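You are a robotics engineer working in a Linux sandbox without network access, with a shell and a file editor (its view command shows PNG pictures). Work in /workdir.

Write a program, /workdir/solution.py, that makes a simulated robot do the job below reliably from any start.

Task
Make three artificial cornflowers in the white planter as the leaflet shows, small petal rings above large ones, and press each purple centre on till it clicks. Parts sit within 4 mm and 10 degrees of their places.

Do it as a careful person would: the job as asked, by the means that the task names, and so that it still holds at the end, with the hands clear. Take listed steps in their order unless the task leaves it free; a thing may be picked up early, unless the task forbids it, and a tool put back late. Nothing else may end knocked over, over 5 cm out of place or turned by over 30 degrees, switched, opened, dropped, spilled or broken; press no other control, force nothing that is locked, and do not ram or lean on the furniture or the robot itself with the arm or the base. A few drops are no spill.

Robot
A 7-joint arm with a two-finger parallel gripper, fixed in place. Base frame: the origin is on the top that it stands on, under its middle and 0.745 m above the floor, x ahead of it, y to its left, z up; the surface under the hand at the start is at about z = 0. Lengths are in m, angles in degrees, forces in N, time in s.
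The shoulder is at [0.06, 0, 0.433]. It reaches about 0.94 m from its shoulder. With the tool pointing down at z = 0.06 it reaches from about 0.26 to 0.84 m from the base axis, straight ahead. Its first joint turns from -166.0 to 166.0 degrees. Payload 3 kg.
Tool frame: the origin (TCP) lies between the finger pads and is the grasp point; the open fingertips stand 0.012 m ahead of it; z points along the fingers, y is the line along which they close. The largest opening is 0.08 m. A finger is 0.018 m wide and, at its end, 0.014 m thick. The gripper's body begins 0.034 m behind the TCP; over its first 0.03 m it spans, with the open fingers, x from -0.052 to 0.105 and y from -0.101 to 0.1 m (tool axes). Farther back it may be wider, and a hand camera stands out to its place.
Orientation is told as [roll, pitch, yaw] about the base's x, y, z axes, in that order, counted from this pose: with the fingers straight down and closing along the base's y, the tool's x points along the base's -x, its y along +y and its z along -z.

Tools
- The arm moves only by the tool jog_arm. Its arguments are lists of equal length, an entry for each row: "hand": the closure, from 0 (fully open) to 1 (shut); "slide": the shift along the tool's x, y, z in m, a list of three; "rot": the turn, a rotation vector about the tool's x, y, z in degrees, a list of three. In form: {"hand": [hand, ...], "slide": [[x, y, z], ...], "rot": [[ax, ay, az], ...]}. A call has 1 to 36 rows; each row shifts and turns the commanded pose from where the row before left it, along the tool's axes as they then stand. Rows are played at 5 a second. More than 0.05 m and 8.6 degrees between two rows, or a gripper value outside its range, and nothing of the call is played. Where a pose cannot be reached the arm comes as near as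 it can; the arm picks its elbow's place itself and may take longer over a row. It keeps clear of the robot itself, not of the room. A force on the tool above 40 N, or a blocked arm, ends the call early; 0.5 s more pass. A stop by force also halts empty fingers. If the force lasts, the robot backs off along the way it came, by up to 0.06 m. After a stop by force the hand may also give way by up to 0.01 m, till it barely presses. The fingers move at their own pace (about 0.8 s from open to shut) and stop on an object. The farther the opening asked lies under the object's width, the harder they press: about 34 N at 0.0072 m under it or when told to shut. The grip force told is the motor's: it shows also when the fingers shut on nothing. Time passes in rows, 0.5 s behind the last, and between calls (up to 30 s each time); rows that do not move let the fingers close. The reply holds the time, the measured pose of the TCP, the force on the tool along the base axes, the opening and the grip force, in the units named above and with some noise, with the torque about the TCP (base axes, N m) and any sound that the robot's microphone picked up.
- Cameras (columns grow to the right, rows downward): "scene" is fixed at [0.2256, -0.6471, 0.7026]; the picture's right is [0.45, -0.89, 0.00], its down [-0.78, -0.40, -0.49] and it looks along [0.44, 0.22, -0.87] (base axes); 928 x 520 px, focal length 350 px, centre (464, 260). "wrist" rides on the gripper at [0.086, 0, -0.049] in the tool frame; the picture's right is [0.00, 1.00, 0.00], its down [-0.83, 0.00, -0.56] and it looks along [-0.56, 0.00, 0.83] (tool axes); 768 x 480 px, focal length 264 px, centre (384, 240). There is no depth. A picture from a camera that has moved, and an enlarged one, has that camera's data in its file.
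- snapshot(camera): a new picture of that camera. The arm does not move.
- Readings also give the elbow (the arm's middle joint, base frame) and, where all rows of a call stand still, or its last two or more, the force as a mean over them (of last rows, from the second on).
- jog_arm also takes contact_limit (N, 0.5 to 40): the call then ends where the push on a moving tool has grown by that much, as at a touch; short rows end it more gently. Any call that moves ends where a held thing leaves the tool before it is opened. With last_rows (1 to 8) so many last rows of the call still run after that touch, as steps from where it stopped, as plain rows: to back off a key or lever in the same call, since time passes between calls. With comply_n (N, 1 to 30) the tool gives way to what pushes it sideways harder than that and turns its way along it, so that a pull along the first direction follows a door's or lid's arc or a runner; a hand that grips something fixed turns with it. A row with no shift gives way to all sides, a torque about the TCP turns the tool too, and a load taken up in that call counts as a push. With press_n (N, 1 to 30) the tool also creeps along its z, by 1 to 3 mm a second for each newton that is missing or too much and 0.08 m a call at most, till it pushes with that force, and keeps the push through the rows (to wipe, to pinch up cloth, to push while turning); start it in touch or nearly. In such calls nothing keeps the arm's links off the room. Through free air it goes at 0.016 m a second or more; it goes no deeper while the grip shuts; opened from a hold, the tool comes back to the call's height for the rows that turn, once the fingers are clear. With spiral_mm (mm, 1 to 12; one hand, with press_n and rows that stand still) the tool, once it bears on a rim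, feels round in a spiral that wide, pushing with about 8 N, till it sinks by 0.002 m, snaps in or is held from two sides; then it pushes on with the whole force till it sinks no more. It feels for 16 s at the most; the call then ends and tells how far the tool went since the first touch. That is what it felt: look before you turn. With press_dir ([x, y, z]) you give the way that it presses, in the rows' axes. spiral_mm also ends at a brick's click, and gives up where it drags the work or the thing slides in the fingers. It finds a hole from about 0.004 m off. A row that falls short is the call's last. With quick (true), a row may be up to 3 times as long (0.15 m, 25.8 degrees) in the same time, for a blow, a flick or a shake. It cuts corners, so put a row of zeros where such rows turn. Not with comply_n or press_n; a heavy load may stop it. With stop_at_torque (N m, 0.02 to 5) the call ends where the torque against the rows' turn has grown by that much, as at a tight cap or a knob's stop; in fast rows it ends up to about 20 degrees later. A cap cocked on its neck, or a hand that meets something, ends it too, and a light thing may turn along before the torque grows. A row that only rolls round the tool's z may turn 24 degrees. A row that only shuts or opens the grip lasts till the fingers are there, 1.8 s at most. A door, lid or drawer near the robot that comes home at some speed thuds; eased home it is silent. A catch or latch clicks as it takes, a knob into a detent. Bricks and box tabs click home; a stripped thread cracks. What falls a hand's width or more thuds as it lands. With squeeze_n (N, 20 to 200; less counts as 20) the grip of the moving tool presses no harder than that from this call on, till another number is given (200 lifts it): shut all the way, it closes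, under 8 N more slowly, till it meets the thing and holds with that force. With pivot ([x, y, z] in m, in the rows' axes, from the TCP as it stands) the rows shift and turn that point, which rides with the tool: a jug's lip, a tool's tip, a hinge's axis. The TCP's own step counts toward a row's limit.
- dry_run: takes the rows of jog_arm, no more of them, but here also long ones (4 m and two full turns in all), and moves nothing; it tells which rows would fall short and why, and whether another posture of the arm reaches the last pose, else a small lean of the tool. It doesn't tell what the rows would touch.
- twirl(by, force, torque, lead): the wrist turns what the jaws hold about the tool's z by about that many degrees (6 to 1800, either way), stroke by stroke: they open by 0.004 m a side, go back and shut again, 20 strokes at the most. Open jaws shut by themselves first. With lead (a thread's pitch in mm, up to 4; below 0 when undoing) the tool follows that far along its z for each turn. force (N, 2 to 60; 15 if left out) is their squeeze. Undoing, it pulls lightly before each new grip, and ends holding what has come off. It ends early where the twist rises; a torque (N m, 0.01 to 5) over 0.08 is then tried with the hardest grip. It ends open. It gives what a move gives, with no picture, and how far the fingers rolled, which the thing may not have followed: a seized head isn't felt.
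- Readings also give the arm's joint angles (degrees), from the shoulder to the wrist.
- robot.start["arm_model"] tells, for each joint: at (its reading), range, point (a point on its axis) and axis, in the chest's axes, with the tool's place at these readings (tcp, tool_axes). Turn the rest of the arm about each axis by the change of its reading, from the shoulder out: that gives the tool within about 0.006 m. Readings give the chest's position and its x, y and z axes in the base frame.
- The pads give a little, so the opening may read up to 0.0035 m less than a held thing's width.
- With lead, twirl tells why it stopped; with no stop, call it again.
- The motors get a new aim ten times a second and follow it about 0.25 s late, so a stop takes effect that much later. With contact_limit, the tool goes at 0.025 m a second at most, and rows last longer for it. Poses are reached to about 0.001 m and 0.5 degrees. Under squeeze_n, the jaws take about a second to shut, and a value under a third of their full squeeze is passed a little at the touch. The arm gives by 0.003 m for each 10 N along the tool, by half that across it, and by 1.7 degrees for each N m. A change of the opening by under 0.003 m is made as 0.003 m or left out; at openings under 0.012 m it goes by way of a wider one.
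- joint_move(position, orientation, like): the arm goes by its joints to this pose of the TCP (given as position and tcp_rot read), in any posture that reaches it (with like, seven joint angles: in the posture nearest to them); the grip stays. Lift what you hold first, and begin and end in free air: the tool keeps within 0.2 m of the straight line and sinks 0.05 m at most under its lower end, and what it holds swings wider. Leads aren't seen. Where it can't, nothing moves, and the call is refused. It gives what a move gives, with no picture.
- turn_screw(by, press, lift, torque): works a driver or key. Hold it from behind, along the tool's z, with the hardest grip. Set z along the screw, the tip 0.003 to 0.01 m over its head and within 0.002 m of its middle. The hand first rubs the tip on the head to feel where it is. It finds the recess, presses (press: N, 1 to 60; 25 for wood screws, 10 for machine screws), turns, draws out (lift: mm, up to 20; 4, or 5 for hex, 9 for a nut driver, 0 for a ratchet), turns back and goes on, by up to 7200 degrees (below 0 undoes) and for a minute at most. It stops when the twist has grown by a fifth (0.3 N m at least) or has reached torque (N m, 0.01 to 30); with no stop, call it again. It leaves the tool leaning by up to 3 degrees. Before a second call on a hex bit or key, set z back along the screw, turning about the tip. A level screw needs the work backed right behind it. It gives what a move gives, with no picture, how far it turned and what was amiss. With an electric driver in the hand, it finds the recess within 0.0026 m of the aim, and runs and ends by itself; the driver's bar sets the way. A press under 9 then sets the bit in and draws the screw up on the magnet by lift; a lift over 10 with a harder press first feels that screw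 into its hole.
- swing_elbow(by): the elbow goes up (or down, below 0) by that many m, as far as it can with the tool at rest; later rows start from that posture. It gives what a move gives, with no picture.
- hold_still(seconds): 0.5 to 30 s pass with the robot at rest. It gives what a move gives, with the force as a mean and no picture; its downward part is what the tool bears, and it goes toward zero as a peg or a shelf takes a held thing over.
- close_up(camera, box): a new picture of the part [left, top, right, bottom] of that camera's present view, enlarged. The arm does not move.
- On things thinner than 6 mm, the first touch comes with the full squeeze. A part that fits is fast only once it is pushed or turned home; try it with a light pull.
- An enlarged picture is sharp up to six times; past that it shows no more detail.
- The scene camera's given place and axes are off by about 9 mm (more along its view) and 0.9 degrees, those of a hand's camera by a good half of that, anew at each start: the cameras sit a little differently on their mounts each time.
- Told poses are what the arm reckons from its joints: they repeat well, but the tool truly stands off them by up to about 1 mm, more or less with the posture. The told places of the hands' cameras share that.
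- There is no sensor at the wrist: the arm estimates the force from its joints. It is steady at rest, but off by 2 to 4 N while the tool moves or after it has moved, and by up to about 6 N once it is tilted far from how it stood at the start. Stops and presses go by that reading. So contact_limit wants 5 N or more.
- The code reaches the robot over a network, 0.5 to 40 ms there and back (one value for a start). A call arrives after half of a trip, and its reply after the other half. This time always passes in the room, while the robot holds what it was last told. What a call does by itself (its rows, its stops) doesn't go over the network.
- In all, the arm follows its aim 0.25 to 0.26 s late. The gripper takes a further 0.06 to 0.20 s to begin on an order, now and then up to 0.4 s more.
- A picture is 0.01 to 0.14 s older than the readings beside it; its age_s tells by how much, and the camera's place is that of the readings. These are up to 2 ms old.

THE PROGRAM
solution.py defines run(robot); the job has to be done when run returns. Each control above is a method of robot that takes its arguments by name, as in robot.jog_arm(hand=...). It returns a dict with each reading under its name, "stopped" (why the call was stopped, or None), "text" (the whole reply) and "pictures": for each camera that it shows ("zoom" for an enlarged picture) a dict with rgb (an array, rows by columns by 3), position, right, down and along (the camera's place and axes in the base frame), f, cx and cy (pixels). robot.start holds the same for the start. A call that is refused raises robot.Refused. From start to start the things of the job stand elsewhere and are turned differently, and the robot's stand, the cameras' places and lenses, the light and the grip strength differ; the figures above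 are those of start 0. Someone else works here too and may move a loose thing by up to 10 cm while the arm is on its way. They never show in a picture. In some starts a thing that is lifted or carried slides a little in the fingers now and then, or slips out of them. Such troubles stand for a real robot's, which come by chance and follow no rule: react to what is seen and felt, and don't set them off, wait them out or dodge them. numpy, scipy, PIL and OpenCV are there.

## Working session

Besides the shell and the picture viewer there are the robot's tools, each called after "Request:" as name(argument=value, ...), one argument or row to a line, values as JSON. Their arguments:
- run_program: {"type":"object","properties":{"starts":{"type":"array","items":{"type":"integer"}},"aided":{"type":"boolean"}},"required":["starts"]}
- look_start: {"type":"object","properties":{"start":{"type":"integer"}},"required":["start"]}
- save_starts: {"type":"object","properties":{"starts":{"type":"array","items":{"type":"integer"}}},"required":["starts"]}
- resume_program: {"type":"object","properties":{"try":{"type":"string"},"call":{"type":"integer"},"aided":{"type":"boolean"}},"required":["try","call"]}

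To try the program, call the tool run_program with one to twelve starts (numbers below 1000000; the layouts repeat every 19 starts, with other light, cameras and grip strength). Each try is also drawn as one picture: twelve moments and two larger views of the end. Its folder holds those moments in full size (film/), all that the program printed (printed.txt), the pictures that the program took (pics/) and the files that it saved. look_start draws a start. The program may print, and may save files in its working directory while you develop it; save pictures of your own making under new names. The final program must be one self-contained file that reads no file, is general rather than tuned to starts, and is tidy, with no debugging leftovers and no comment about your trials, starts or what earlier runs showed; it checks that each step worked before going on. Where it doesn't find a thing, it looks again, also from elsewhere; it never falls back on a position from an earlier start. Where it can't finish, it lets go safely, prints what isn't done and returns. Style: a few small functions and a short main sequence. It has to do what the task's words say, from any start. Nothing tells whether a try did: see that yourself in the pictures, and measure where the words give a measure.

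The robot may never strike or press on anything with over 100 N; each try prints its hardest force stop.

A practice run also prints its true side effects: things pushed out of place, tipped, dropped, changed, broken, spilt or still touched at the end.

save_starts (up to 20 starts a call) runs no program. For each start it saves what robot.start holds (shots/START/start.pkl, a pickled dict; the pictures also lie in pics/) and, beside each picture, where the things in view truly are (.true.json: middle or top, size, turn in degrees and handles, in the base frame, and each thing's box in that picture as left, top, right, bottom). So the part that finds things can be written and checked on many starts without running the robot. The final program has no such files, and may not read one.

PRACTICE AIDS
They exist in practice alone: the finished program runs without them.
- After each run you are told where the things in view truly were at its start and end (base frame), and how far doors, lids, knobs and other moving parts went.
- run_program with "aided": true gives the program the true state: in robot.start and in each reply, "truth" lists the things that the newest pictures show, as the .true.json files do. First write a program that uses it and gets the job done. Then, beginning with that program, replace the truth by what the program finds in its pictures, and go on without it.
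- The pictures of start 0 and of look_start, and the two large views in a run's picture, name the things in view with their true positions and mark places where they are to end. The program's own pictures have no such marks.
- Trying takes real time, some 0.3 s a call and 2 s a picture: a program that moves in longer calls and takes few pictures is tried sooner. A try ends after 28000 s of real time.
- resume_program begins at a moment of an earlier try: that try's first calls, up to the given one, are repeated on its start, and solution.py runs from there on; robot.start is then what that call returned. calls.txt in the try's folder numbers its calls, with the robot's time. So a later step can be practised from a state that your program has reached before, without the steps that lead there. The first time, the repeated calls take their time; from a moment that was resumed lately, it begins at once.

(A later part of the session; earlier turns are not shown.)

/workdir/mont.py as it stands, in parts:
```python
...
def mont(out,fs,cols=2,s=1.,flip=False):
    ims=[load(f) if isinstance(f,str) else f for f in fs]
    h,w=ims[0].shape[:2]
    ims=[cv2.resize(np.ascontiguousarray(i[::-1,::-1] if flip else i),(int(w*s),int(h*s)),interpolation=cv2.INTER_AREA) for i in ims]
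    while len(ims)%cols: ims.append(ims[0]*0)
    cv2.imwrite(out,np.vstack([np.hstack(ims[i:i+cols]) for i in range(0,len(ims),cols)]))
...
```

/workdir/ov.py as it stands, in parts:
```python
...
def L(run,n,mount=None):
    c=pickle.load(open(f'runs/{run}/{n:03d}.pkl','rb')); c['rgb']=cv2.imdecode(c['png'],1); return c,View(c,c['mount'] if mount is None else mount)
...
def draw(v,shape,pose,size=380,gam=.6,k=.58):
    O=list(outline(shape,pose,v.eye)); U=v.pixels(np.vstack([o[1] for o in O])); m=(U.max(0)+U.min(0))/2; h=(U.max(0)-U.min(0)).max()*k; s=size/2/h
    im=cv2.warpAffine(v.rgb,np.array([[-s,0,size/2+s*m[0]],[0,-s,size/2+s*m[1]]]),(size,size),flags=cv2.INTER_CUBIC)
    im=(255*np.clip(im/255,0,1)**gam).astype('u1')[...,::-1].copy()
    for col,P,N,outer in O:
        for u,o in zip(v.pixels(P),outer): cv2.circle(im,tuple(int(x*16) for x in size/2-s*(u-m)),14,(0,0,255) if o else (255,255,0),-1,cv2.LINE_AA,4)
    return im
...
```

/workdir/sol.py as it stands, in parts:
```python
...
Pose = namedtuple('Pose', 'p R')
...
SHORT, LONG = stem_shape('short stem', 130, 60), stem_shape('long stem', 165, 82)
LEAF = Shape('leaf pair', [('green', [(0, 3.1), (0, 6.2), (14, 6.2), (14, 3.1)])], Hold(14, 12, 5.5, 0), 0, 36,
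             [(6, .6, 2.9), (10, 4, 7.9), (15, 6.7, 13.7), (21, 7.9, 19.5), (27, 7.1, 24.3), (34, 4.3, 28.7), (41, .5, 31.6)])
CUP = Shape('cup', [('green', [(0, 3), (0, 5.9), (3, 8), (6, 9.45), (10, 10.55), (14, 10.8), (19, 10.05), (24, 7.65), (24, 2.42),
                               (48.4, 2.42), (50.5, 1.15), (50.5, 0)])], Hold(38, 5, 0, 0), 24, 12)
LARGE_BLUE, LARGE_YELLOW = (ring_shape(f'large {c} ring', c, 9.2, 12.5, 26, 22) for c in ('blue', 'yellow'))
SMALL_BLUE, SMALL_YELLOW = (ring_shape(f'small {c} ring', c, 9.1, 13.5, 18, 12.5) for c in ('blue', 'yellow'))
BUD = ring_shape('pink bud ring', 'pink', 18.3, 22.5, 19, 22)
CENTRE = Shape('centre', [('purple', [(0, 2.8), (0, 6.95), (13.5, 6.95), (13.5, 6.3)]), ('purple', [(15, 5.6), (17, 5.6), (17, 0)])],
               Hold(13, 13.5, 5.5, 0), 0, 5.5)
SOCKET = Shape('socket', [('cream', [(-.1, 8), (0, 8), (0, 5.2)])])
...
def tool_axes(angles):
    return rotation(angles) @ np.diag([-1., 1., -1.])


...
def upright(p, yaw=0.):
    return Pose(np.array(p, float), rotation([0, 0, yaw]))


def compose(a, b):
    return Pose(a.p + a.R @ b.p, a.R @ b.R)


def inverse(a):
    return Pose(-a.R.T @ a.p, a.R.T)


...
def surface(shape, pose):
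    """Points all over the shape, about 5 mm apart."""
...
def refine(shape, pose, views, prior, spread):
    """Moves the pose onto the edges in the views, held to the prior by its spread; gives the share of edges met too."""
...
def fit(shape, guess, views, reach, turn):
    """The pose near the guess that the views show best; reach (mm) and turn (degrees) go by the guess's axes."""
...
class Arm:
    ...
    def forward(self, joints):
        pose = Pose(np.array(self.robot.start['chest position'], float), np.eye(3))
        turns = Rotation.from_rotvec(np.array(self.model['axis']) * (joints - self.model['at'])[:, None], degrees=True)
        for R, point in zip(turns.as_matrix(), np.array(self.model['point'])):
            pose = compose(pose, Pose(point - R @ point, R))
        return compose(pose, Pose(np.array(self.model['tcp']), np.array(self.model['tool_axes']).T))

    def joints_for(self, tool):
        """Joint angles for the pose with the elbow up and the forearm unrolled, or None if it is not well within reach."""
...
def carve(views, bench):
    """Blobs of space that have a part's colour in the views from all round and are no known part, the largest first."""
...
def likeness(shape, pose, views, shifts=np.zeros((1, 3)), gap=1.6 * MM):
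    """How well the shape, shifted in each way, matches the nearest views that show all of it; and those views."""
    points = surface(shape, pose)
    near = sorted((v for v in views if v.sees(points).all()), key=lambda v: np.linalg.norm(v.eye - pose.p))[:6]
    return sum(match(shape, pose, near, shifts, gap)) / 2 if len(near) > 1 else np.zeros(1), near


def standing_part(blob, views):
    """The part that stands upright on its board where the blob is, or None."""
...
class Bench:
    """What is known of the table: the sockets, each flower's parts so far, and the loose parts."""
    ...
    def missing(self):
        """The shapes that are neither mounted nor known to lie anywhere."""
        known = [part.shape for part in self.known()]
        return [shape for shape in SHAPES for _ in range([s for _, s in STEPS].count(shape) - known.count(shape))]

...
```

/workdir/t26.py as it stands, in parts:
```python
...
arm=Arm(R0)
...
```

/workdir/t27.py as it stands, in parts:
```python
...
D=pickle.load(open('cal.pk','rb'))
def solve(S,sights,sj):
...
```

```bash
cd /workdir; cat dev.py dev2.py dev3.py dev4.py ov.py; cat t27.py; cat pr.sh tr.sh; ls runs; du -sh runs; df -h /workdir | tail -1
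```

```text
import pickle as _pk
_n = [0]; _tag = ['']; _truth = [None]
def _brief(r):
    extra = [l for l in r['text'].split('\n') if l.split(':')[0] not in ('time_s', 'position', 'tcp_rot', 'force', 'torque', 'width', 'grip_force', 'joint angles', 'elbow', 'chest position', 'chest axes', "joints allow a turn about the tool's z of", 'mean force', 'stops so far')]
    return f"t={r['time_s']} p={r['position']} r={r['tcp_rot']} j={[round(x) for x in r['joint angles']]} w={r['width']} {[e.replace('the force on the tool changed by as much as was asked', 'F').split('; the comm')[0][:130] for e in extra] or ''}"
_note = Arm.note
def _note2(s, r):
    b = _brief(r)
    if b[-1] == ']': print('   !', b)
    return _note(s, r)
Arm.note = _note2
class _Robot:
    def __init__(s, r): s._r = r
    def __getattr__(s, k):
        f = getattr(s._r, k)
        if k not in ('close_up', 'snapshot'): return f
        def g(**kw):
            r = f(**kw); _truth[0] = r.get('truth'); return r
        return g
_init = Arm.__init__
def _init2(s, robot): _init(s, _Robot(robot)); _arm[0] = s
_arm = [None]; Arm.__init__ = _init2
_vinit = View.__init__
def _vinit2(s, c, mount):
    _vinit(s, c, mount); _n[0] += 1; s.n = _n[0]; a = _arm[0]
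    d = {k: x for k, x in c.items() if k != 'rgb'}
    _pk.dump(d | dict(png=cv2.imencode('.png', c['rgb'])[1], mount=mount, p=a.pose.p, e=a.reading['tcp_rot'], w=a.reading['width'], t=a.reading['time_s'], truth=_truth[0]), open(f'{s.n:03d}.pkl', 'wb'))
View.__init__ = _vinit2
_fit = fit
def fit(shape, guess, views, reach, turn):
    f = _fit(shape, guess, views, reach, turn)
    _pk.dump(dict(shape=tuple(shape._replace(hold=shape.hold and tuple(shape.hold))), guess=tuple(guess), n=[v.n for v in views], reach=reach, turn=turn, pose=tuple(f.pose), score=f.score), open('fits.pk', 'ab'))
    if (shape is not SOCKET or len(views) > 1) and not (len(views) == 1 and max(reach) == 1.6):
        print(f"  fit {shape.name} {[v.n for v in views]} at {f.pose.p.round(4)} d={(guess.R.T @ (f.pose.p - guess.p) * 1000).round(1)} tilt={tilt(f.pose.R):.1f} s={f.score:.2f} c={f.colour:.2f}")
    return f
import time as _time
def _wrap(name, after=None):
    f = globals()[name]
    def g(*a):
        t = _time.process_time()
        if name == 'add_part' and not a[2]: print(f"== {a[3]} {a[4].name} t={_arm[0].reading['time_s']}"); _step[0] += 1
        r = f(*a)
        if after: after(r, a, _time.process_time() - t)
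        return r
    globals()[name] = g
_step = [-1]
def _true(name):
    key = {'short stem': 'short', 'long stem': 'long', 'centre': 'centre', 'cup': 'cup'}.get(name, name.replace(' ring', ''))
    return [(t['centre'], t['tilt']) for t in _truth[0] or [] if key in t['name']]
def _lf(r, a, t):
    _pk.dump(dict(shape=a[0].name, blob=tuple(a[1]), n=[v.n for v in a[2]]), open('lying.pk', 'ab'))
    print(f'  lying {t:.0f}s {a[0].name} {len(a[1].points)} {[v.n for v in a[2]]} mid={along(r.pose, height_of(a[0]) / 2).round(4)} tilt={tilt(r.pose.R):.0f} s={r.score:.2f} true', _true(a[0].name))
_lying_fit = lying_fit
def lying_fit(*a):
    global fit
    keep, fit = fit, _fit
    try: return _lying_fit(*a)
    finally: fit = keep
_wrap('lying_fit', _lf)
_wrap('add_part')
_wrap('survey', lambda r, a, t: print(f'  survey {t:.0f}s', len(a[1].parts), 'missing', [s.name for s in a[1].missing()], [(p.shape.name, p.pose.p.round(3).tolist()) for p in a[1].parts if not on_board(p.pose)]))
_wrap('locate_planter', lambda r, a, t: print('  planter', a[1].sockets.round(4).tolist(), a[0].mount.round(4)))
_wrap('fetch', lambda r, a, t: print(f'  got {t:.0f}s', _brief(a[0].reading)))
_wrap('mount', lambda r, a, t: print(f'  put {t:.0f}s', _brief(a[0].reading)))
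_wrap('straighten', lambda r, a, t: print(f'  straight', a[3]))
_wrap('set_down', lambda r, a, t: print('  set down', _brief(a[0].reading)))
_wrap('plan_grab', lambda r, a, t: print('  grab', r[0][1].p.round(3), r[0][1].R[:, 2].round(2), round(r[1], 3)))
_wrap('plan_push', lambda r, a, t: print('  push', a[2], round(heading(a[3].R[:, 0]) - a[1].yaw()), '->', round(heading(a[4].R[:, 0]) - a[1].yaw()), r[-1].p.round(3), r[-1].R[:, 2].round(2)))
_run = run
def run(robot):
    try: _run(robot)
    finally:
        import resource
        _arm[0].zoom([150, 40, 618, 332]); print('mem', resource.getrusage(0).ru_maxrss // 1000); print(' ' * 1500)
import random as _rd
_low_way = low_way; _done = set(); _follow = Arm.follow; _drop = [False]
def low_way(arm, bench, goal):
    way = _low_way(arm, bench, goal)
    seed = int(abs(arm.robot.start['pictures']['wrist']['rgb'].sum()))
    group = DROPS[seed % len(DROPS)]
    if _step[0] in group and _step[0] not in _done:
        _done.add(_step[0]); r = _rd.Random(seed + _step[0])
        arm.follow(way[:max(1, int(len(way) * r.uniform(0, DROP_SHARE)))])
        print('  DEV drop at', _brief(arm.reading)); arm.part = None; arm.grip(min(arm.reading['width'] + .025, .08))
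        raise Trouble('dev drop')
    return way
NUDGES = NUDGES[:5]
def _run(robot):
    arm, bench = Arm(robot), Bench()
    persist(arm, bench, 'Finding the parts', look_round); dead = set()
    for k, shape in STEPS:
        if k in dead: _step[0] += 1; continue
        if not persist(arm, bench, f'Adding the {shape.name} to flower {k + 1}', add_part, k, shape):
            dead.add(k); withdraw(arm) if not arm.part else set_down(arm, bench)
    if not dead:
        persist(arm, bench, 'Checking the leaves', turn_leaves)
        for k in range(3): persist(arm, bench, f'Checking flower {k + 1}', straighten, k)
    persist(arm, bench, 'Clearing the hand', leave)
_plan_hold = plan_hold
def plan_hold(arm, bench, k, shape, pose, held):
    seed = int(abs(arm.robot.start['pictures']['wrist']['rgb'].sum()))
    if shape.blade: pose = spun(pose, [-16, 14, 0][(seed + k) % 3])
    return _plan_hold(arm, bench, k, shape, pose, held)
from sol import *
import glob,pickle
from mont import mont
def L(run,n,mount=None):
    c=pickle.load(open(f'runs/{run}/{n:03d}.pkl','rb')); c['rgb']=cv2.imdecode(c['png'],1); return c,View(c,c['mount'] if mount is None else mount)
def fits(run):
    out=[]
    with open(f'runs/{run}/fits.pk','rb') as f:
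        while True:
            try: d=pickle.load(f)
            except EOFError: return out
            d['shape']=Shape(*d['shape']); d['guess']=Pose(*d['guess']); d['pose']=Pose(*d['pose']); out.append(d)
def draw(v,shape,pose,size=380,gam=.6,k=.58):
    O=list(outline(shape,pose,v.eye)); U=v.pixels(np.vstack([o[1] for o in O])); m=(U.max(0)+U.min(0))/2; h=(U.max(0)-U.min(0)).max()*k; s=size/2/h
    im=cv2.warpAffine(v.rgb,np.array([[-s,0,size/2+s*m[0]],[0,-s,size/2+s*m[1]]]),(size,size),flags=cv2.INTER_CUBIC)
    im=(255*np.clip(im/255,0,1)**gam).astype('u1')[...,::-1].copy()
    for col,P,N,outer in O:
        for u,o in zip(v.pixels(P),outer): cv2.circle(im,tuple(int(x*16) for x in size/2-s*(u-m)),14,(0,0,255) if o else (255,255,0),-1,cv2.LINE_AA,4)
    return im
if __name__=='__main__':
    import sys
    run=sys.argv[1]; ims=[]; F=fits(run)
    for n in map(int,sys.argv[2:]):
        for d in F:
            if n in d['n']:
                im=draw(L(run,n)[1],d['shape'],d['pose'],320,k=.7); cv2.putText(im,f"{n} {d['score']:.2f}",(3,15),0,.5,(255,255,255)); ims.append(im)
    mont('v/a.png',ims,min(4,len(ims)))
from t26 import *
D=pickle.load(open('cal.pk','rb'))
def solve(S,sights,sj):
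    def miss(x):
        R=Rotation.from_rotvec(x[3:6]).as_matrix(); P=x[6:9]+np.outer([-PITCH,0,PITCH],unit(np.array([np.cos(x[9]),np.sin(x[9]),x[10]]))); out=[]; cache={}
        for eye,axes,q,i,d in sights:
            k=q.tobytes()
            if k not in cache: cache[k]=compose(arm.forward(q+np.degrees(np.r_[x[11:17],0])),inverse(arm.forward(q)))
            c=compose(cache[k],Pose(eye+axes@x[:3],axes@R)); out.append(np.cross(c.R@d,P[i]-c.p))
        return np.r_[np.concatenate(out)/MM,.15*x[11:17]/sj,.15*x[:3]/.006,.15*x[3:6]/.01]
    s=least_squares(miss,np.r_[np.zeros(6),S[1],np.radians(heading(S[2]-S[0])),np.zeros(7)],x_scale=MM,loss='soft_l1',f_scale=.2)
    return s.x,np.sqrt(np.mean(s.fun[:-12]**2)*3)
def ys(H,m):
    return np.mean([(t[1].T@(e+A@m[:3]+A@Rotation.from_rotvec(m[3:6]).as_matrix()@d-t[0]))[1] for d,A,e,t in H])*1000 if H else np.nan
def tcp(m): return CAMERA_AXES@(m[:3]+np.cross(m[3:6],-CAMERA@CAMERA_AXES))*1000
for r,(S,sights,old,H) in D.items():
    x0,r0=solve(S,sights,1e-5); x,rms=solve(S,sights,.003)
    print(r[-7:],len(sights),f'rms {r0:.2f} {rms:.2f}','dTCP',(tcp(x)-tcp(old)).round(1),'drot',((x[3:6]-old[3:])*1000).round(0),'q',(x[11:17]*1000).round(0),f'y old {ys(H,old):.1f} new {ys(H,x):.1f} z {S[1,2]*1000:.1f} {x[8]*1000:.1f}')
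sed -e 's/ j=\[[^]]*\]//' -e 's/np.float64//g' -e 's/ at \[[^]]*\]//' -e "s/'stopped: //" -e 's/  */ /g' runs/$1/printed.txt | grep -v '^ *$' | cut -c1-${2:-150}
bash pr.sh $1 ${2:-150} | grep -v -E "planter|^ fit|^ got|^ put|heard: snap|row [0-9]*: F'\]" | awk '/^==/{h=$0;next}{if(h){print h;h=""}print}' | sed -e 's/ true .*//' -e 's/Adding the .* to flower [0-9]: / X /' -e 's/ \[[0-9, ]*\] mid/ mid/'
002_start5
003_start5
004_start5
005_start12
005_start17
005_start5
005_start8
006_start17
006_start5
007_start17
008_start17
009_start20
009_start21
009_start22
009_start23
009_start24
009_start25
009_start26
009_start27
010_start22
011_start20
011_start21
011_start22
011_start23
011_start24
011_start25
011_start26
011_start5
012_start21
012_start28
012_start29
012_start5
013_start22
013_start28
014_start22
014_start28
015_start23
015_start25
015_start26
015_start27
015_start30
015_start31
015_start32
015_start33
015_start34
015_start35
016_start36
016_start37
016_start38
016_start39
016_start40
016_start41
016_start42
016_start43
017_start23
017_start25
017_start26
017_start27
017_start31
017_start34
018_start25
019_start25
020_start30
021_start44
021_start45
021_start46
021_start47
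021_start48
021_start49
8.6G	runs
/dev/vda        252G   11G   72G  13% /
```

View /workdir/start0/pics/000_scene.png

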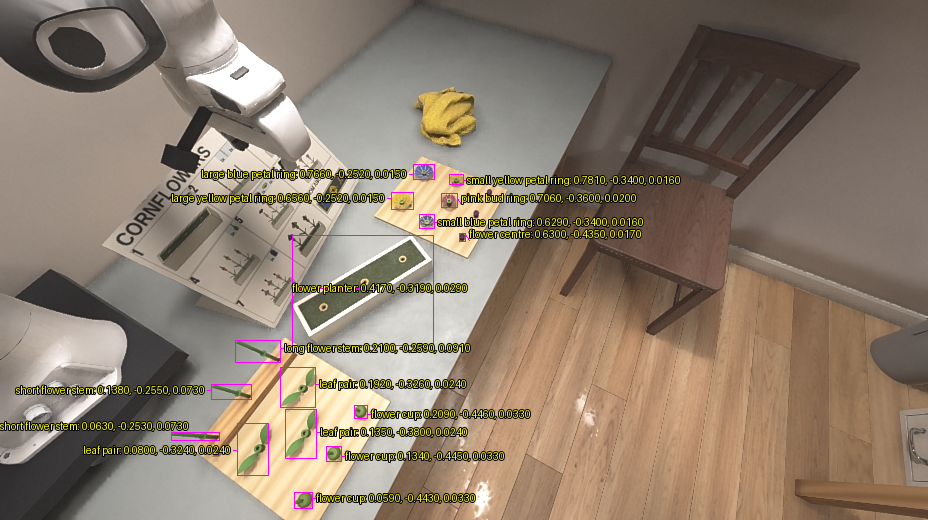

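```bash
cd /workdir; for f in t26.py t23.py t24.py t25.py; do echo "## $f"; cat $f; done; python3 t27.py; head -c 1500 runs/021_start48/calls.txt
```

```text
## t26.py
from ov import *
import sys
class R0: start=pickle.load(open('shots/0/start.pkl','rb'))
arm=Arm(R0)
def sights_of(r):
    line=[l for l in open(f'runs/{r}/printed.txt') if 'planter [[' in l][0]; S=np.array(eval(line[line.index('[['):line.index(']]')+2])); out=[]
    for n in range(2,9):
        c,v=L(r,n,np.zeros(6)); q=arm.joints_for(Pose(np.array(c['p']),tool_axes(c['e'])))
        for i,s in enumerate(S):
            rough=fit(SOCKET,upright(s),[v],[24,24,.01],[.01]*3).pose
            pose,met=refine(SOCKET,rough,[v],rough,[.02]*3+[1e-4]*3)
            if met>.7: out.append((v.eye,v.axes,q,i,unit(pose.p-v.eye)@v.axes))
    return S,out,L(r,9)[0]['mount']
def inhand(r):
    out=[]
    for d in fits(r):
        if len(d['n'])==1 and d['shape'].name in('cup','short stem','long stem') and d['score']>.5 and len(out)<5 and d['n'][0] not in [o[0] for o in out]:
            c,v=L(r,d['n'][0]); tool=Pose(np.array(c['p']),tool_axes(c['e'])); h=d['shape'].hold[0]*MM
            g=d['pose']; f=fit(d['shape'],g,[v],[4,4,.1],[.5,.5,.5]).pose
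            out.append((d['n'][0],(along(f,h)-v.eye)@v.axes,np.array([c[k] for k in('right','down','along')]).T,c['position'],tool))
    return out
if __name__=='__main__':
    D={}
    for r in sorted(glob.glob('runs/01[567]*')+glob.glob('runs/021*')):
        r=r[5:]
        try: D[r]=(*sights_of(r),[(d,A,e,tuple(t)) for _,d,A,e,t in inhand(r)])
        except Exception as e: print(r,repr(e))
    pickle.dump(D,open('cal.pk','wb')); print(len(D))
## t23.py
from ov import *
import sys
r=sys.argv[1]; n0=int(sys.argv[2]); C=[L(r,n) for n in range(n0,n0+18)]; V=[c[1] for c in C]
b=Bench(); line=[l for l in open(f'runs/{r}/printed.txt') if 'planter' in l][0]; b.sockets=np.array(eval(line[line.index('[['):line.index(']]')+2]))
T={tuple(t['centre']):t['name'] for c in C for t in c[0]['truth'] or []}
B=carve(V,b)
for bl in B:
    m=np.median(bl.points,0); t=min(T,key=lambda p:np.linalg.norm((p-m)[:2])) if T else None
    p=standing_part(bl,V)
    print(bl.colour,len(bl.points),m.round(3),t and (T[t],((m-t)*1000).round()), p and (p.shape.name,round(likeness(*p,V)[0][0],2)))
## t24.py
from ov import *
import sys
S={s.name:s for s in SHAPES}
NM={'flower cup':CUP,'leaf pair':LEAF,'flower centre':CENTRE,'large blue petal ring':LARGE_BLUE,'small blue petal ring':SMALL_BLUE,'large yellow petal ring':LARGE_YELLOW,'small yellow petal ring':SMALL_YELLOW,'pink bud ring':BUD,'short flower stem':SHORT,'long flower stem':LONG}
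r=sys.argv[1]; n0=int(sys.argv[2]); C=[L(r,n) for n in range(n0,n0+18)]
T={tuple(t['centre']):t for c in C for t in c[0]['truth'] or [] if t['name'] in NM}
obs=[]
for i,(c,v) in enumerate(C):
    row=[]
    for p,t in T.items():
        sh=NM[t['name']]; pose=upright([p[0],p[1],BOARD],t['yaw'])
        if sh in (SHORT,LONG,LEAF) or not v.sees(surface(sh,pose)).all(): continue
        a,b=np.linalg.svd((pose.p-v.eye)[None])[2][1:]; G=grid(*[np.arange(-12,12.1,.75)]*2)@np.array([a,b])*MM
        s=sum(match(sh,pose,[v],G,2*MM))/2; d=G[s.argmax()]; mid=along(pose,.012)
        if s.max()>.4: obs.append((v,mid,unit(mid+d-v.eye)@v.axes)); row.append(f"{np.linalg.norm(d)*1000:.0f}/{s.max():.2f}")
    if len(sys.argv)>3: print(i,*row)
def miss(x):
    R=Rotation.from_rotvec(x[3:6]).as_matrix()
    return np.concatenate([np.cross(v.axes@R@unit(d*[1+x[6],1+x[6],1]),p-v.eye-v.axes@x[:3]) for v,p,d in obs])/MM
print(r,'n',len(obs),'mount',C[0][0]['mount'].round(4),'rms',np.sqrt(np.mean(miss(np.zeros(7))**2)*3).round(2))
for m in (0,1):
    s=least_squares(lambda x:np.r_[miss(x),x[6]*1e5*(1-m)],np.zeros(7),x_scale=MM,loss='soft_l1'); print('   corr',s.x.round(4),'rms',np.sqrt(np.mean(miss(s.x)**2)*3).round(2))
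def miss2(x):
    R=Rotation.from_rotvec(x[3:6]).as_matrix(); out=[]
    for v,p,d in obs:
        u=d[:2]/d[2]; r2=u@u; u=u*(1+x[6]+x[7]*r2)
        out.append(np.cross(v.axes@R@unit(np.r_[u,1]),p-v.eye-v.axes@x[:3]))
    return np.concatenate(out)/MM
s=least_squares(miss2,np.zeros(8),x_scale=MM,loss='soft_l1'); print('   dist',s.x.round(4),'rms',np.sqrt(np.mean(miss2(s.x)**2)*3).round(2), 'f',C[0][0]['f'],{k:v for k,v in C[0][0].items() if k not in('png','rgb','truth','mount','position','right','down','along','p','e','w','t')})
for st in range(9):
    O=[o for o in obs if o[0] in (C[2*st][1],C[2*st+1][1])]
    if len(O)<4: continue
    def m3(x):
        R=Rotation.from_rotvec(x[3:6]).as_matrix()
        return np.r_[np.concatenate([np.cross(v.axes@R@d,p-v.eye-v.axes@x[:3]) for v,p,d in O])/MM,x[:3]/.01]
    s=least_squares(m3,np.zeros(6),x_scale=MM,loss='soft_l1'); c0,c1=C[2*st][0],C[2*st+1][0]
    tool=Pose(np.array(c0['p']),tool_axes(c0['e'])); ax=np.array([c0[k] for k in('right','down','along')]).T
    print(st,len(O),(s.x*1000).round(1),np.sqrt(np.mean(m3(s.x)[:-3]**2)*3).round(2),'age',c0['age_s'],c1['age_s'],'cam',((tool.R.T@(c0['position']-tool.p)-CAMERA)*1000).round(1),(Rotation.from_matrix((tool.R@CAMERA_AXES).T@ax).as_rotvec()*1000).round(1))
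## t25.py
import sys; sys.argv=sys.argv[:3]
exec(open('t24.py').read().split('def miss(x)')[0])
class R0: start=pickle.load(open('shots/0/start.pkl','rb'))
arm=Arm(R0); Q={id(v):arm.joints_for(Pose(np.array(c['p']),tool_axes(c['e']))) for c,v in C}; F={k:arm.forward(q) for k,q in Q.items()}
def m(x,mode):
    R=Rotation.from_rotvec(x[3:6]).as_matrix(); out=[]; D={}
    for k,q in Q.items():
        if mode=='world': D[k]=Pose(x[6:9],Rotation.from_rotvec(x[9:12]).as_matrix())
        elif mode=='shift': D[k]=Pose(x[6:9],np.eye(3))
        else: D[k]=compose(arm.forward(q+np.degrees(x[6:13])),inverse(F[k]))
    for v,p,d in obs:
        c=compose(D[id(v)],Pose(v.eye+v.axes@x[:3],v.axes@R)); out.append(np.cross(c.R@d,p-c.p))
    return np.r_[np.concatenate(out)/MM,x[6:]/.02]
for mode in ('shift','world','joints'):
    s=least_squares(m,np.zeros(13),x_scale=MM,loss='soft_l1',args=(mode,)); print(r,mode,(s.x*1000).round(1),np.sqrt(np.mean(m(s.x,mode)[:-7]**2)*3).round(2))
start23 19 rms 0.11 0.08 dTCP [ 0.6 -0.1 -0.3] drot [-1. -0.  1.] q [ 0.  2.  3. -1.  1.  0.] y old nan new nan z 55.6 54.4
start25 20 rms 0.18 0.06 dTCP [-0.3 -0.2 -0.1] drot [-2. -1.  4.] q [ 0. -0.  3.  0.  2.  1.] y old -0.5 new -0.7 z 53.5 55.0
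start26 20 rms 0.10 0.05 dTCP [-0.1 -0.  -0. ] drot [-1. -1.  1.] q [ 0.  0.  3.  0. -0.  0.] y old 0.3 new 0.3 z 54.1 54.6
start27 20 rms 0.10 0.09 dTCP [-0.  -0.   0.1] drot [-0.  0. -0.] q [-0. -2. -0. -1. -0.  0.] y old nan new nan z 54.9 55.9
start30 20 rms 0.08 0.06 dTCP [-0.   0.1 -0.2] drot [-0. -1. -0.] q [ 0.  0. -2. -0.  1.  1.] y old 0.3 new 0.4 z 54.3 54.8
start31 18 rms 0.10 0.08 dTCP [ 0.6  0.2 -0.4] drot [-1. -0. -1.] q [ 0.  1.  1. -1. -1.  1.] y old nan new nan z 55.6 55.1
start32 20 rms 0.06 0.05 dTCP [-0.3 -0.   0.2] drot [1. 0. 0.] q [ 0. -0.  0.  1.  0. -0.] y old -0.4 new -0.4 z 54.7 54.8
start33 20 rms 0.11 0.10 dTCP [-0.1 -0.2  0. ] drot [0. 0. 1.] q [ 0. -0.  1. -0.  1. -0.] y old 0.5 new 0.3 z 54.7 55.0
start34 20 rms 0.12 0.10 dTCP [ 0.  -0.3  0.1] drot [0. 1. 1.] q [ 0. -0. -0. -0.  1. -1.] y old 0.9 new 0.7 z 54.5 54.4
start35 20 rms 0.11 0.10 dTCP [-0.3 -0.   0.3] drot [ 1.  0. -0.] q [ 0. -0. -0.  1. -0. -0.] y old 1.0 new 0.9 z 54.3 54.4
start36 20 rms 0.23 0.07 dTCP [-0.5  0.4  0.6] drot [ 2. -0. -3.] q [ 0.  2. -4.  6. -1. -2.] y old -1.0 new -0.6 z 55.0 51.9
start37 17 rms 0.11 0.06 dTCP [0.1 0.2 0.1] drot [ 0. -0. -2.] q [ 0.  1. -1.  2. -2. -0.] y old 0.7 new 0.9 z 54.3 52.8
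start38 21 rms 0.12 0.11 dTCP [ 0.7  0.  -0.2] drot [-1.  0. -1.] q [-0.  1.  0. -1. -1. -0.] y old 0.4 new 0.5 z 55.3 54.2
start39 21 rms 0.12 0.06 dTCP [-0.   0.  -0.3] drot [-1. -1.  1.] q [ 0.  1. -1.  1.  1.  1.] y old 0.0 new 0.1 z 53.9 54.1
start40 20 rms 0.10 0.04 dTCP [ 0.3 -0.1  0. ] drot [ 1.  1. -0.] q [-0.  1. -2.  1.  1. -1.] y old -0.9 new -0.9 z 56.0 54.4
start41 20 rms 0.15 0.12 dTCP [ 0.5 -0.1 -0.4] drot [-2. -1.  1.] q [-0. -0.  1. -1.  1.  1.] y old 0.5 new 0.4 z 54.8 55.4
start42 20 rms 0.13 0.11 dTCP [-0.3  0.2  0.1] drot [-0. -0. -1.] q [ 0. -1. -0. -0. -1.  0.] y old -1.0 new -0.8 z 53.8 55.1
start43 20 rms 0.13 0.08 dTCP [-0.1 -0.2 -0.1] drot [-1. -0.  2.] q [ 0. -1.  1. -1.  2.  1.] y old 1.1 new 0.9 z 54.3 55.7
start23 18 rms 0.06 0.04 dTCP [-0.3  0.1  0.1] drot [ 0. -1. -0.] q [-0. -0. -1.  0. -0.  0.] y old -0.8 new -0.7 z 54.1 54.9
start25 20 rms 0.13 0.06 dTCP [-0.   0.2 -0.2] drot [-1. -1.  0.] q [-0.  1. -1.  1.  1.  1.] y old -1.0 new -0.8 z 54.1 53.9
start26 20 rms 0.13 0.08 dTCP [0.3 0.1 0.1] drot [ 0.  1. -2.] q [-0. -1.  0. -0. -2. -1.] y old 0.1 new 0.2 z 55.5 55.0
start27 20 rms 0.13 0.12 dTCP [ 0.3  0.  -0. ] drot [ 0.  0. -0.] q [ 0.  0. -1.  1. -0. -0.] y old 0.5 new 0.5 z 55.4 54.3
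start31 18 rms 0.14 0.09 dTCP [ 0.6  0.3 -0.2] drot [-1. -0. -1.] q [ 0.  0.  2. -1. -2. -0.] y old -0.9 new -0.6 z 55.6 54.9
start34 20 rms 0.18 0.13 dTCP [-0.3  0.2  0.2] drot [ 2.  0. -3.] q [-0. -1. -6.  2. -0. -0.] y old 0.7 new 0.9 z 54.0 53.6
start44 20 rms 0.17 0.09 dTCP [-0.1  0.5  0.3] drot [ 0. -1. -4.] q [ 0. -0. -3.  3. -3. -0.] y old 0.2 new 0.6 z 54.4 53.6
start45 20 rms 0.11 0.09 dTCP [-0.2  0.1  0.1] drot [ 1.  0. -1.] q [ 0. -1. -2. -0. -1. -0.] y old -0.2 new -0.1 z 54.3 54.7
start46 19 rms 0.10 0.06 dTCP [-0.5  0.2 -0. ] drot [-0. -1. -0.] q [-0. -0. -0.  0. -0.  1.] y old -0.3 new -0.1 z 53.8 54.9
start47 20 rms 0.10 0.08 dTCP [ 0.2  0.1 -0. ] drot [-0. -0. -1.] q [ 0.  2.  1.  1. -1. -0.] y old 0.3 new 0.4 z 55.0 53.6
start48 13 rms 0.30 0.12 dTCP [-0.5  1.2 -0.6] drot [ 0. -3. -7.] q [ 0. -0. -4. -1. -6.  2.] y old -1.4 new -0.2 z 52.8 55.1
start49 20 rms 0.16 0.12 dTCP [ 0.6 -0.3  0.1] drot [0. 2. 0.] q [-0. -0.  1. -1. -0. -1.] y old 0.7 new 0.5 z 56.3 55.1
1 3.4 s joint_move
2 4.4 s hold_still
3 4.4 s close_up
4 6.9 s joint_move
5 8.0 s hold_still
6 8.0 s close_up
7 11.4 s joint_move
8 12.4 s hold_still
9 12.5 s close_up
10 15.6 s joint_move
11 16.6 s hold_still
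12 16.6 s close_up
13 19.7 s joint_move
14 20.8 s hold_still
15 20.8 s close_up
16 22.3 s joint_move
17 23.3 s hold_still
18 23.3 s close_up
19 25.1 s joint_move
20 26.1 s hold_still
21 26.2 s close_up
22 28.3 s joint_move
23 29.3 s hold_still
24 29.3 s close_up
25 30.8 s jog_arm
26 35.8 s joint_move
27 36.8 s hold_still
28 36.8 s close_up
29 36.9 s close_up
30 38.9 s joint_move
31 39.9 s hold_still
32 39.9 s close_up
33 40.0 s close_up
34 44.5 s joint_move
35 45.5 s hold_still
36 45.5 s close_up
37 45.6 s close_up
38 47.5 s joint_move
39 48.5 s hold_still
40 48.5 s close_up
41 48.6 s close_up
42 50.2 s joint_move
43 51.2 s hold_still
44 51.2 s close_up
45 51.3 s close_up
46 55.8 s joint_move
47 56.8 s hold_still
48 56.8 s close_up
49 56.9 s close_up
50 58.3 s joint_move
51 59.3 s hold_still
52 59.3 s close_up
53 59.4 s close_up
54 61.0 s joint_move
55 62.0 s hold_still
56 62.0 s close_up
57 62.1 s close_up
58 63.6 s joint_move
59 64.6 s hold_still
60 64.6 s close_up
61 64.7 s close_up
62 90.5 s joint_move
63 91.5 s hold_still
64 91.6 s close_up
65 93.7 s joint_move
66 94.7 s hold_still
67 94.7 s close_up
68 96.9 s joint_move
69 97.9 s hold_still
70 97.9 s close_up
71 100.2 s joint_move
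72 101.2 s hold_still
73 101.2 s close_up
74 103.5 s joint_move
75 104.5 s hold_stil
```

```bash
cd /workdir; cat > t28.py <<'E'
import sys,io,contextlib
with contextlib.redirect_stdout(io.StringIO()):
    src=open('t27.py').read().split('for r,(S')[0]; exec(src)
NM={'flower cup':CUP,'leaf pair':LEAF,'flower centre':CENTRE,'large blue petal ring':LARGE_BLUE,'small blue petal ring':SMALL_BLUE,'large yellow petal ring':LARGE_YELLOW,'small yellow petal ring':SMALL_YELLOW,'pink bud ring':BUD,'short flower stem':SHORT,'long flower stem':LONG}
for r in sys.argv[1:]:
    S,sights,old,H=D[r]; x,rms=solve(S,sights,.003)
    for mode in ('old','new','joints'):
        C=[L(r,n,old if mode=='old' else x[:6]) for n in range(9,27)]; V=[c[1] for c in C]
        if mode=='joints':
            for c,v in C:
                q=arm.joints_for(Pose(np.array(c['p']),tool_axes(c['e']))); e=compose(arm.forward(q+np.degrees(np.r_[x[11:17],0])),inverse(arm.forward(q)))
                v.eye,v.axes=compose(e,Pose(v.eye,v.axes))
        b=Bench(); b.sockets=S; out=[]
        for blob in carve(V,b):
            if all(np.linalg.norm(surface(*part) - np.median(blob.points, 0), axis=1).min() > .016 for part in b.parts):
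                p=standing_part(blob,V)
                if p: b.parts.append(p); out.append(round(float(likeness(*p,V)[0][0]),2))
        print(r,mode,len(b.parts),[s.name for s in b.missing()],sorted(out))
E
time python3 t28.py 021_start48 016_start36 021_start44
```

```text
021_start48 old 12 ['short stem', 'large blue ring', 'pink bud ring', 'small yellow ring', 'centre'] [0.39, 0.4, 0.41, 0.42, 0.49, 0.49, 0.51, 0.54, 0.56, 0.57, 0.6, 0.61]
021_start48 new 15 ['large blue ring', 'large yellow ring'] [0.41, 0.44, 0.46, 0.46, 0.55, 0.56, 0.57, 0.58, 0.59, 0.65, 0.65, 0.65, 0.68, 0.69, 0.72]
021_start48 joints 17 [] [0.49, 0.5, 0.53, 0.54, 0.57, 0.6, 0.61, 0.64, 0.66, 0.68, 0.69, 0.69, 0.69, 0.7, 0.74, 0.75, 0.77]
016_start36 old 17 [] [0.44, 0.44, 0.49, 0.52, 0.55, 0.61, 0.62, 0.64, 0.65, 0.69, 0.69, 0.71, 0.71, 0.72, 0.73, 0.75, 0.77]
016_start36 new 17 [] [0.53, 0.55, 0.56, 0.58, 0.6, 0.61, 0.66, 0.69, 0.71, 0.72, 0.73, 0.74, 0.75, 0.75, 0.76, 0.77, 0.78]
016_start36 joints 17 [] [0.45, 0.52, 0.55, 0.56, 0.59, 0.61, 0.65, 0.69, 0.69, 0.69, 0.7, 0.72, 0.72, 0.73, 0.75, 0.75, 0.76]
021_start44 old 17 [] [0.49, 0.52, 0.53, 0.55, 0.56, 0.56, 0.58, 0.61, 0.63, 0.66, 0.66, 0.67, 0.68, 0.7, 0.72, 0.73, 0.73]
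021_start44 new 17 [] [0.54, 0.55, 0.57, 0.57, 0.59, 0.6, 0.61, 0.63, 0.65, 0.67, 0.67, 0.68, 0.68, 0.7, 0.73, 0.74, 0.76]
021_start44 joints 17 [] [0.47, 0.51, 0.53, 0.53, 0.55, 0.56, 0.57, 0.6, 0.62, 0.63, 0.63, 0.64, 0.67, 0.67, 0.71, 0.72, 0.72]
real	1m48.453s
user	1m48.553s
sys	0m0.628s
```

```bash
cd /workdir; for r in runs/009* runs/011* runs/015* runs/016* runs/017* runs/018* runs/019* runs/021*; do echo "$r: $(grep -h -E 'slipped|left the tool' $r/printed.txt | grep -v '^   !' | sed -e 's/Adding the //; s/ to flower//; s/: the .* slipped.*//' | tr '\n' ';')"; done; grep -h -B2 -A1 "left the tool" runs/01[5789]*/printed.txt runs/021_start49/printed.txt | cut -c1-260 | head -60
```

```text
runs/009_start20: 
runs/009_start21: 
runs/009_start22: 
runs/009_start23: 
runs/009_start24: 
runs/009_start25: 
runs/009_start26: 
runs/009_start27: 
runs/011_start20: 
runs/011_start21: 
runs/011_start22: 
runs/011_start23: 
runs/011_start24: 
runs/011_start25: 
runs/011_start26: 
runs/011_start5: 
runs/015_start23: 
runs/015_start25: Again;
runs/015_start26: 
runs/015_start27: 
runs/015_start30: 
runs/015_start31: 
runs/015_start32: 
runs/015_start33: 
runs/015_start34: 
runs/015_start35: 
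runs/016_start36: 
runs/016_start37: 
runs/016_start38: 
runs/016_start39: 
runs/016_start40: 
runs/016_start41: 
runs/016_start42: 
runs/016_start43: 
runs/017_start23: 
runs/017_start25: cup 3;centre 3;
runs/017_start26: 
runs/017_start27: 
runs/017_start31: cup 3;
runs/017_start34: leaf pair 3;
runs/018_start25: 
runs/019_start25: 
runs/021_start44: 
runs/021_start45: small blue ring 1;
runs/021_start46: 
runs/021_start47: 
runs/021_start48: short stem 3;
runs/021_start49: short stem 1;short stem 1;short stem 1;short stem 1;
  fit centre [171, 172] at [ 0.7756 -0.4338  0.0095] d=[0.1 0.3 1.5] tilt=0.6 s=0.68 c=0.70
  got 1s t=1120.5 p=[0.7728, -0.4325, 0.0574] r=[-0.3, 24.7, 152.1] j=[-34, 81, 4, 51, -2, 24, -184] w=0.0135 
   ! t=1124.9 p=[0.7188, -0.396, 0.2737] r=[-0.4, 24.6, 107.5] j=[-19, 42, -12, 87, -16, 35, -123] w=0.0 ['heard: thud', 'stopped: the held thing left the tool']
Again: the centre slipped out of the fingers.
--
== 2 centre t=1293.5
  fit centre [199, 200] at [ 0.7759 -0.4336  0.0091] d=[-0.  -0.9  1.4] tilt=0.9 s=0.67 c=0.72
   ! t=1325.5 p=[0.7733, -0.4321, 0.048] r=[-0.1, 29.1, 150.4] j=[-33, 82, 3, 52, -4, 16, -181] w=0.0 ['heard: thud', 'stopped in row 6: the held thing left the tool']
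Adding the centre to flower 3: the centre slipped out of the fingers.
--
  fit cup [107, 108] at [ 0.053  -0.4265  0.0077] d=[ 0.5 -0.3 -0.2] tilt=0.1 s=0.78 c=0.54
  got 1s t=674.2 p=[0.0529, -0.4255, 0.0756] r=[-0.2, -0.5, -42.1] j=[-92, 31, 1, 146, -2, 3, -47] w=0.005 
   ! t=678.5 p=[0.2297, -0.3828, 0.1508] r=[-0.4, 0.1, -29.2] j=[-66, 16, 0, 152, -2, 12, -35] w=0.0 ['stopped in row 16: the held thing left the tool']
Adding the cup to flower 3: the cup slipped out of the fingers.
--
  fit leaf pair [72, 73] at [ 0.0787 -0.3096  0.0071] d=[-0.5 -0.3  0. ] tilt=0.1 s=0.83 c=0.72
  got 1s t=455.5 p=[0.0794, -0.3103, 0.0565] r=[-0.3, 8.1, 7.9] j=[-84, 33, -11, 146, -109, 2, 7] w=0.0117 
   ! t=457.5 p=[0.1539, -0.3191, 0.0666] r=[-11.8, 8.2, -23.6] j=[-81, 29, 1, 148, -101, 14, 44] w=0.0008 ['stopped in row 7: the held thing left the tool']
Adding the leaf pair to flower 3: the leaf pair slipped out of the fingers.
--
  fit short stem [45, 46] at [ 0.0706 -0.2596  0.008 ] d=[ 0.  -0.1  0.2] tilt=0.5 s=0.64 c=0.71
  got 1s t=252.0 p=[0.0712, -0.261, 0.1411] r=[0.3, -35.5, 94.7] j=[-83, 14, -4, 155, 0, 47, -181] w=0.0053 
   ! t=259.1 p=[0.2862, -0.4201, 0.1656] r=[0.7, -34.5, 77.9] j=[-75, 30, 7, 119, 16, 62, -158] w=0.0 ['stopped in row 29: the held thing left the tool']
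Adding the short stem to flower 1: the short stem slipped out of the fingers.
--
  survey 37s 15 missing [] [('short stem', [0.276, -0.441, 0.007])]
  grab [ 0.317 -0.415  0.017] [ 0.25  0.43 -0.87] 0.027
   ! t=516.6 p=[0.3148, -0.42, 0.0253] r=[0.1, 30.2, -120.1] j=[-69, 47, 4, 116, 34, 40, 24] w=0.0 ['stopped in row 3: the held thing left the tool']
Adding the short stem to flower 1: the short stem slipped out of the fingers.
--
  survey 28s 15 missing [] [('short stem', [0.281, -0.448, 0.007])]
  grab [ 0.32  -0.42   0.017] [ 0.25  0.43 -0.87] 0.026
   ! t=638.9 p=[0.3173, -0.424, 0.0246] r=[0.3, 30.2, -119.9] j=[-69, 48, 4, 115, 34, 41, 24] w=0.0 ['stopped in row 3: the held thing left the tool']
Adding the short stem to flower 1: the short stem slipped out of the fingers.
```

```bash
cd /workdir; cat t18.py; for s in 44 46 48 49; do echo "#### $s"; bash tr.sh 021_start$s 170 | grep -A14 -E "^== . (short|long) stem" | head -24; done
```

```text
from ov import *
import time,sys
class R: start=pickle.load(open('shots/0/start.pkl','rb'))
arm=Arm(R); b=Bench(); b.sockets,P=pickle.load(open('bench26.pk','rb')); S={s.name:s for s in SHAPES}
b.parts=[Part(S[n],Pose(*p)) for n,p in P]
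rs=np.random.RandomState(1)
T={'stem':92,'leaf':85,'cup':97,'large':26,'small':48,'pink':57,'centre':90}
for k,sh in STEPS:
    if len(sys.argv)>1: b.stacks[k].append(sh); b.parts=[]; continue
    part=min([p for p in b.parts if p.shape is sh],key=lambda p: np.linalg.norm(p.pose.p - b.sockets[1])); t0=time.time()
    ok=plan_fetch(arm,b,k,part)[1] is not None; b.parts=[p for p in b.parts if p is not part]
    lean=[v for n,v in T.items() if n in sh.name][0]; res=''
    while len(res)<14:
        yaw=rs.uniform(0,360); Rr=rotation([lean,0,yaw]) if sh.blade else rotation([0,lean,yaw])
        xy=part.pose.p[:2]+rs.uniform(0,1)*(b.sockets[k][:2]-part.pose.p[:2])+rs.normal(size=2)*.05
        p=Pose(np.r_[xy,0],Rr); p=shifted(p,(p.p-along(p,height_of(sh)/2))*[1,1,0]); loc=np.abs((np.r_[xy,0]-b.sockets[1])@rotation([0,0,b.yaw()]))
        bed=loc[0]<.14 and loc[1]<.04; p=shifted(p,((.047 if bed else 0)-surface(sh,p)[:,2].min())*UP)
        if cKDTree(b.obstacles()).query(surface(sh,p))[0].min()<.004 or xy[1]>-.21: continue
        pt=Part(sh,p)
        if plan_fetch(arm,b,k,pt)[1] is not None: r='d'
        else:
            try:
                (_,tool),o=plan_grab(arm,b,pt); arm.part,arm.held=sh,compose(inverse(tool),p); r='s'; plan_set_down(arm,b); r='g'
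            except Trouble: r='x' if not arm.part else 's'
            arm.part=None
        res+=r.upper() if bed else r
    print(k,sh.name,ok,res,round(time.time()-t0))
    b.stacks[k].append(sh)
for k in range(3):
    for e in (-40,-12,12,40):
        seat=b.seat(k,1,LEAF)
        try: end=plan_push(arm,b,k,spun(seat,e),spun(seat,e-np.clip(e,-25,25)))[-1]; print(k,e,end.p.round(3),end.R[:,2].round(2),arm.joints_for(end).round())
        except Trouble as t: print(k,e,t)
#### 44
== 0 short stem t=219.7
 DEV drop at t=248.9 p=[0.2081, -0.3461, 0.1639] r=[1.6, -34.5, 86.0] w=0.0053 
 X dev drop.
 lying 12s short stem 494 mid=[ 0.2511 -0.287 0.0114] tilt=99 s=0.81
 survey 30s 15 missing [] [('short stem', [0.213, -0.339, 0.022])]
 X there is no room for the hand.
 lying 12s short stem 488 mid=[ 0.2512 -0.287 0.0115] tilt=99 s=0.82
 survey 29s 15 missing [] [('short stem', [0.213, -0.339, 0.022])]
 X there is no room for the hand.
 lying 10s short stem 492 mid=[ 0.2513 -0.2869 0.0115] tilt=99 s=0.83
 survey 30s 15 missing [] [('short stem', [0.213, -0.339, 0.022])]
 X there is no room for the hand.
 lying 9s short stem 488 mid=[ 0.2512 -0.2869 0.0116] tilt=99 s=0.83
 survey 23s 15 missing [] [('short stem', [0.213, -0.339, 0.022])]
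 X there is no room for the hand.
#### 46
== 2 short stem t=150.1
 DEV drop at t=177.9 p=[0.2093, -0.2711, 0.1626] r=[-0.7, -35.3, 106.7] w=0.0053 
 X dev drop.
 lying 8s short stem 1290 mid=[ 0.1607 -0.3246 0.0173] tilt=85 s=0.70
 lying 8s leaf pair 323 mid=[ 0.1792 -0.3193 0.0226] tilt=43 s=0.74
 survey 39s 16 missing [] [('short stem', [0.202, -0.275, 0.012]), ('leaf pair', [0.189, -0.315, 0.011])]
 X there is no room for the hand.
 lying 8s short stem 1297 mid=[ 0.1605 -0.3248 0.017 ] tilt=86 s=0.71
 lying 8s leaf pair 308 mid=[ 0.179 -0.3193 0.0228] tilt=43 s=0.76
 survey 41s 16 missing [] [('short stem', [0.202, -0.275, 0.012]), ('leaf pair', [0.189, -0.315, 0.011])]
 X there is no room for the hand.
 lying 8s short stem 1279 mid=[ 0.1604 -0.3248 0.0171] tilt=86 s=0.70
 lying 6s leaf pair 316 mid=[ 0.1792 -0.3193 0.0229] tilt=43 s=0.76
 survey 40s 16 missing [] [('short stem', [0.202, -0.275, 0.012]), ('leaf pair', [0.189, -0.315, 0.011])]
 X there is no room for the hand.
--
== 0 short stem t=644.3
 X there is no room for the hand.
 lying 8s short stem 1269 mid=[ 0.1606 -0.3248 0.0172] tilt=86 s=0.67
 lying 5s leaf pair 307 mid=[ 0.1791 -0.3193 0.0227] tilt=43 s=0.75
 survey 38s 16 missing [] [('short stem', [0.202, -0.275, 0.012]), ('leaf pair', [0.189, -0.315, 0.011])]
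 X there is no room for the hand.
 lying 8s short stem 1319 mid=[ 0.1605 -0.3247 0.017 ] tilt=86 s=0.69
 lying 7s leaf pair 323 mid=[ 0.1791 -0.3192 0.0224] tilt=43 s=0.75
#### 48
== 1 long stem t=274.4
 DEV drop at t=307.2 p=[0.2228, -0.2352, 0.1809] r=[-2.2, -35.1, 124.0] w=0.0054 
 X dev drop.
 lying 15s long stem 997 mid=[ 0.2119 -0.3302 0.0135] tilt=93 s=0.77
 lying 16s short stem 456 mid=[ 0.2131 -0.3226 0.0139] tilt=86 s=0.66
 lying 11s leaf pair 457 mid=[ 0.2054 -0.3008 0.0221] tilt=41 s=0.58
 lying 10s leaf pair 30 mid=[ 0.2052 -0.3006 0.0221] tilt=41 s=0.60
 lying 9s large blue ring 1547 mid=[ 0.7662 -0.2509 0.0124] tilt=1 s=0.62
 lying 9s large yellow ring 1581 mid=[ 0.656 -0.2512 0.0126] tilt=1 s=0.60
 lying 17s pink bud ring 640 mid=[ 0.7064 -0.3593 0.0311] tilt=176 s=0.39
 lying 7s small yellow ring 422 mid=[ 0.7822 -0.3396 0.0129] tilt=9 s=0.64
 survey 171s 16 missing ['centre'] [('long stem', [0.226, -0.249, 0.018]), ('short stem', [0.202, -0.387, 0.01]), ('leaf pair', [0.196, -0.297, 0.01]), ('leaf pair', [0.1
 X there is no room for the hand.
 lying 11s long stem 1005 mid=[ 0.2119 -0.3302 0.0129] tilt=93 s=0.75
 lying 14s short stem 455 mid=[ 0.2131 -0.3225 0.0134] tilt=87 s=0.60
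--
== 2 short stem t=1775.1
 grab [ 0.209 -0.338 0.022] [ 0.13 0.22 -0.97] 0.026
 ! t=1803.0 p=[0.2062, -0.3432, 0.0448] r=[0.2, 14.8, -119.8] w=0.0 ['stopped in row 8: the held thing left the tool']
 X the short stem slipped out of the fingers.
 lying 14s long stem 1067 mid=[ 0.2075 -0.3324 0.0125] tilt=93 s=0.75
 lying 14s short stem 425 mid=[ 0.2059 -0.336 0.0123] tilt=93 s=0.63
 lying 12s leaf pair 425 mid=[ 0.2119 -0.3052 0.0219] tilt=41 s=0.59
 lying 12s leaf pair 29 mid=[ 0.2119 -0.305 0.0219] tilt=41 s=0.60
#### 49
== 0 short stem t=223.7
 ! t=259.1 p=[0.2862, -0.4201, 0.1656] r=[0.7, -34.5, 77.9] w=0.0 ['stopped in row 29: the held thing left the tool']
 X the short stem slipped out of the fingers.
 lying 17s short stem 334 mid=[ 0.337 -0.4067 0.0069] tilt=91 s=0.80
 survey 35s 15 missing [] [('short stem', [0.272, -0.411, 0.008])]
 grab [ 0.317 -0.409 0.017] [ 0.25 0.43 -0.87] 0.047
 ! t=389.0 p=[0.3167, -0.4123, 0.0232] r=[-0.5, -29.9, 60.2] w=0.0 ['stopped in row 1: the force on the tool passed its limit at 51 N (the readings are from after the sto
 X the short stem slipped out of the fingers.
 lying 17s short stem 289 mid=[ 0.3301 -0.4038 0.0068] tilt=91 s=0.75
 survey 37s 15 missing [] [('short stem', [0.276, -0.441, 0.007])]
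 grab [ 0.317 -0.415 0.017] [ 0.25 0.43 -0.87] 0.027
 ! t=516.6 p=[0.3148, -0.42, 0.0253] r=[0.1, 30.2, -120.1] w=0.0 ['stopped in row 3: the held thing left the tool']
 X the short stem slipped out of the fingers.
 lying 14s short stem 279 mid=[ 0.3323 -0.4079 0.0064] tilt=90 s=0.76
 survey 28s 15 missing [] [('short stem', [0.281, -0.448, 0.007])]
```

```bash
cd /workdir; cat > t29.py <<'E'
from t26 import *
for r in sys.argv[1:]:
    line=[l for l in open(f'runs/{r}/printed.txt') if 'planter [[' in l][0]; S=np.array(eval(line[line.index('[['):line.index(']]')+2])); ims=[]
    for n in range(2,9):
        c,v=L(r,n,np.zeros(6)); row=[]
        for i,s in enumerate(S):
            rough=fit(SOCKET,upright(s),[v],[24,24,.01],[.01]*3).pose
            pose,met=refine(SOCKET,rough,[v],rough,[.02]*3+[1e-4]*3); row.append(round(float(met),2))
            im=draw(v,SOCKET,pose,160,gam=1,k=1.2); cv2.putText(im,f'{met:.2f}',(3,15),0,.5,(255,255,255)); ims.append(im)
        print(r,n,row)
    mont('v/a.png',ims,6)
E
python3 t29.py 021_start48
```

```text
021_start48 2 [0.41, 0.45, 1.0]
021_start48 3 [1.0, 1.0, 1.0]
021_start48 4 [0.97, 0.98, 0.94]
021_start48 5 [1.0, 0.38, 0.92]
021_start48 6 [0.39, 0.5, 0.9]
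021_start48 7 [0.42, 0.35, 0.91]
021_start48 8 [1.0, 0.45, 0.92]
```

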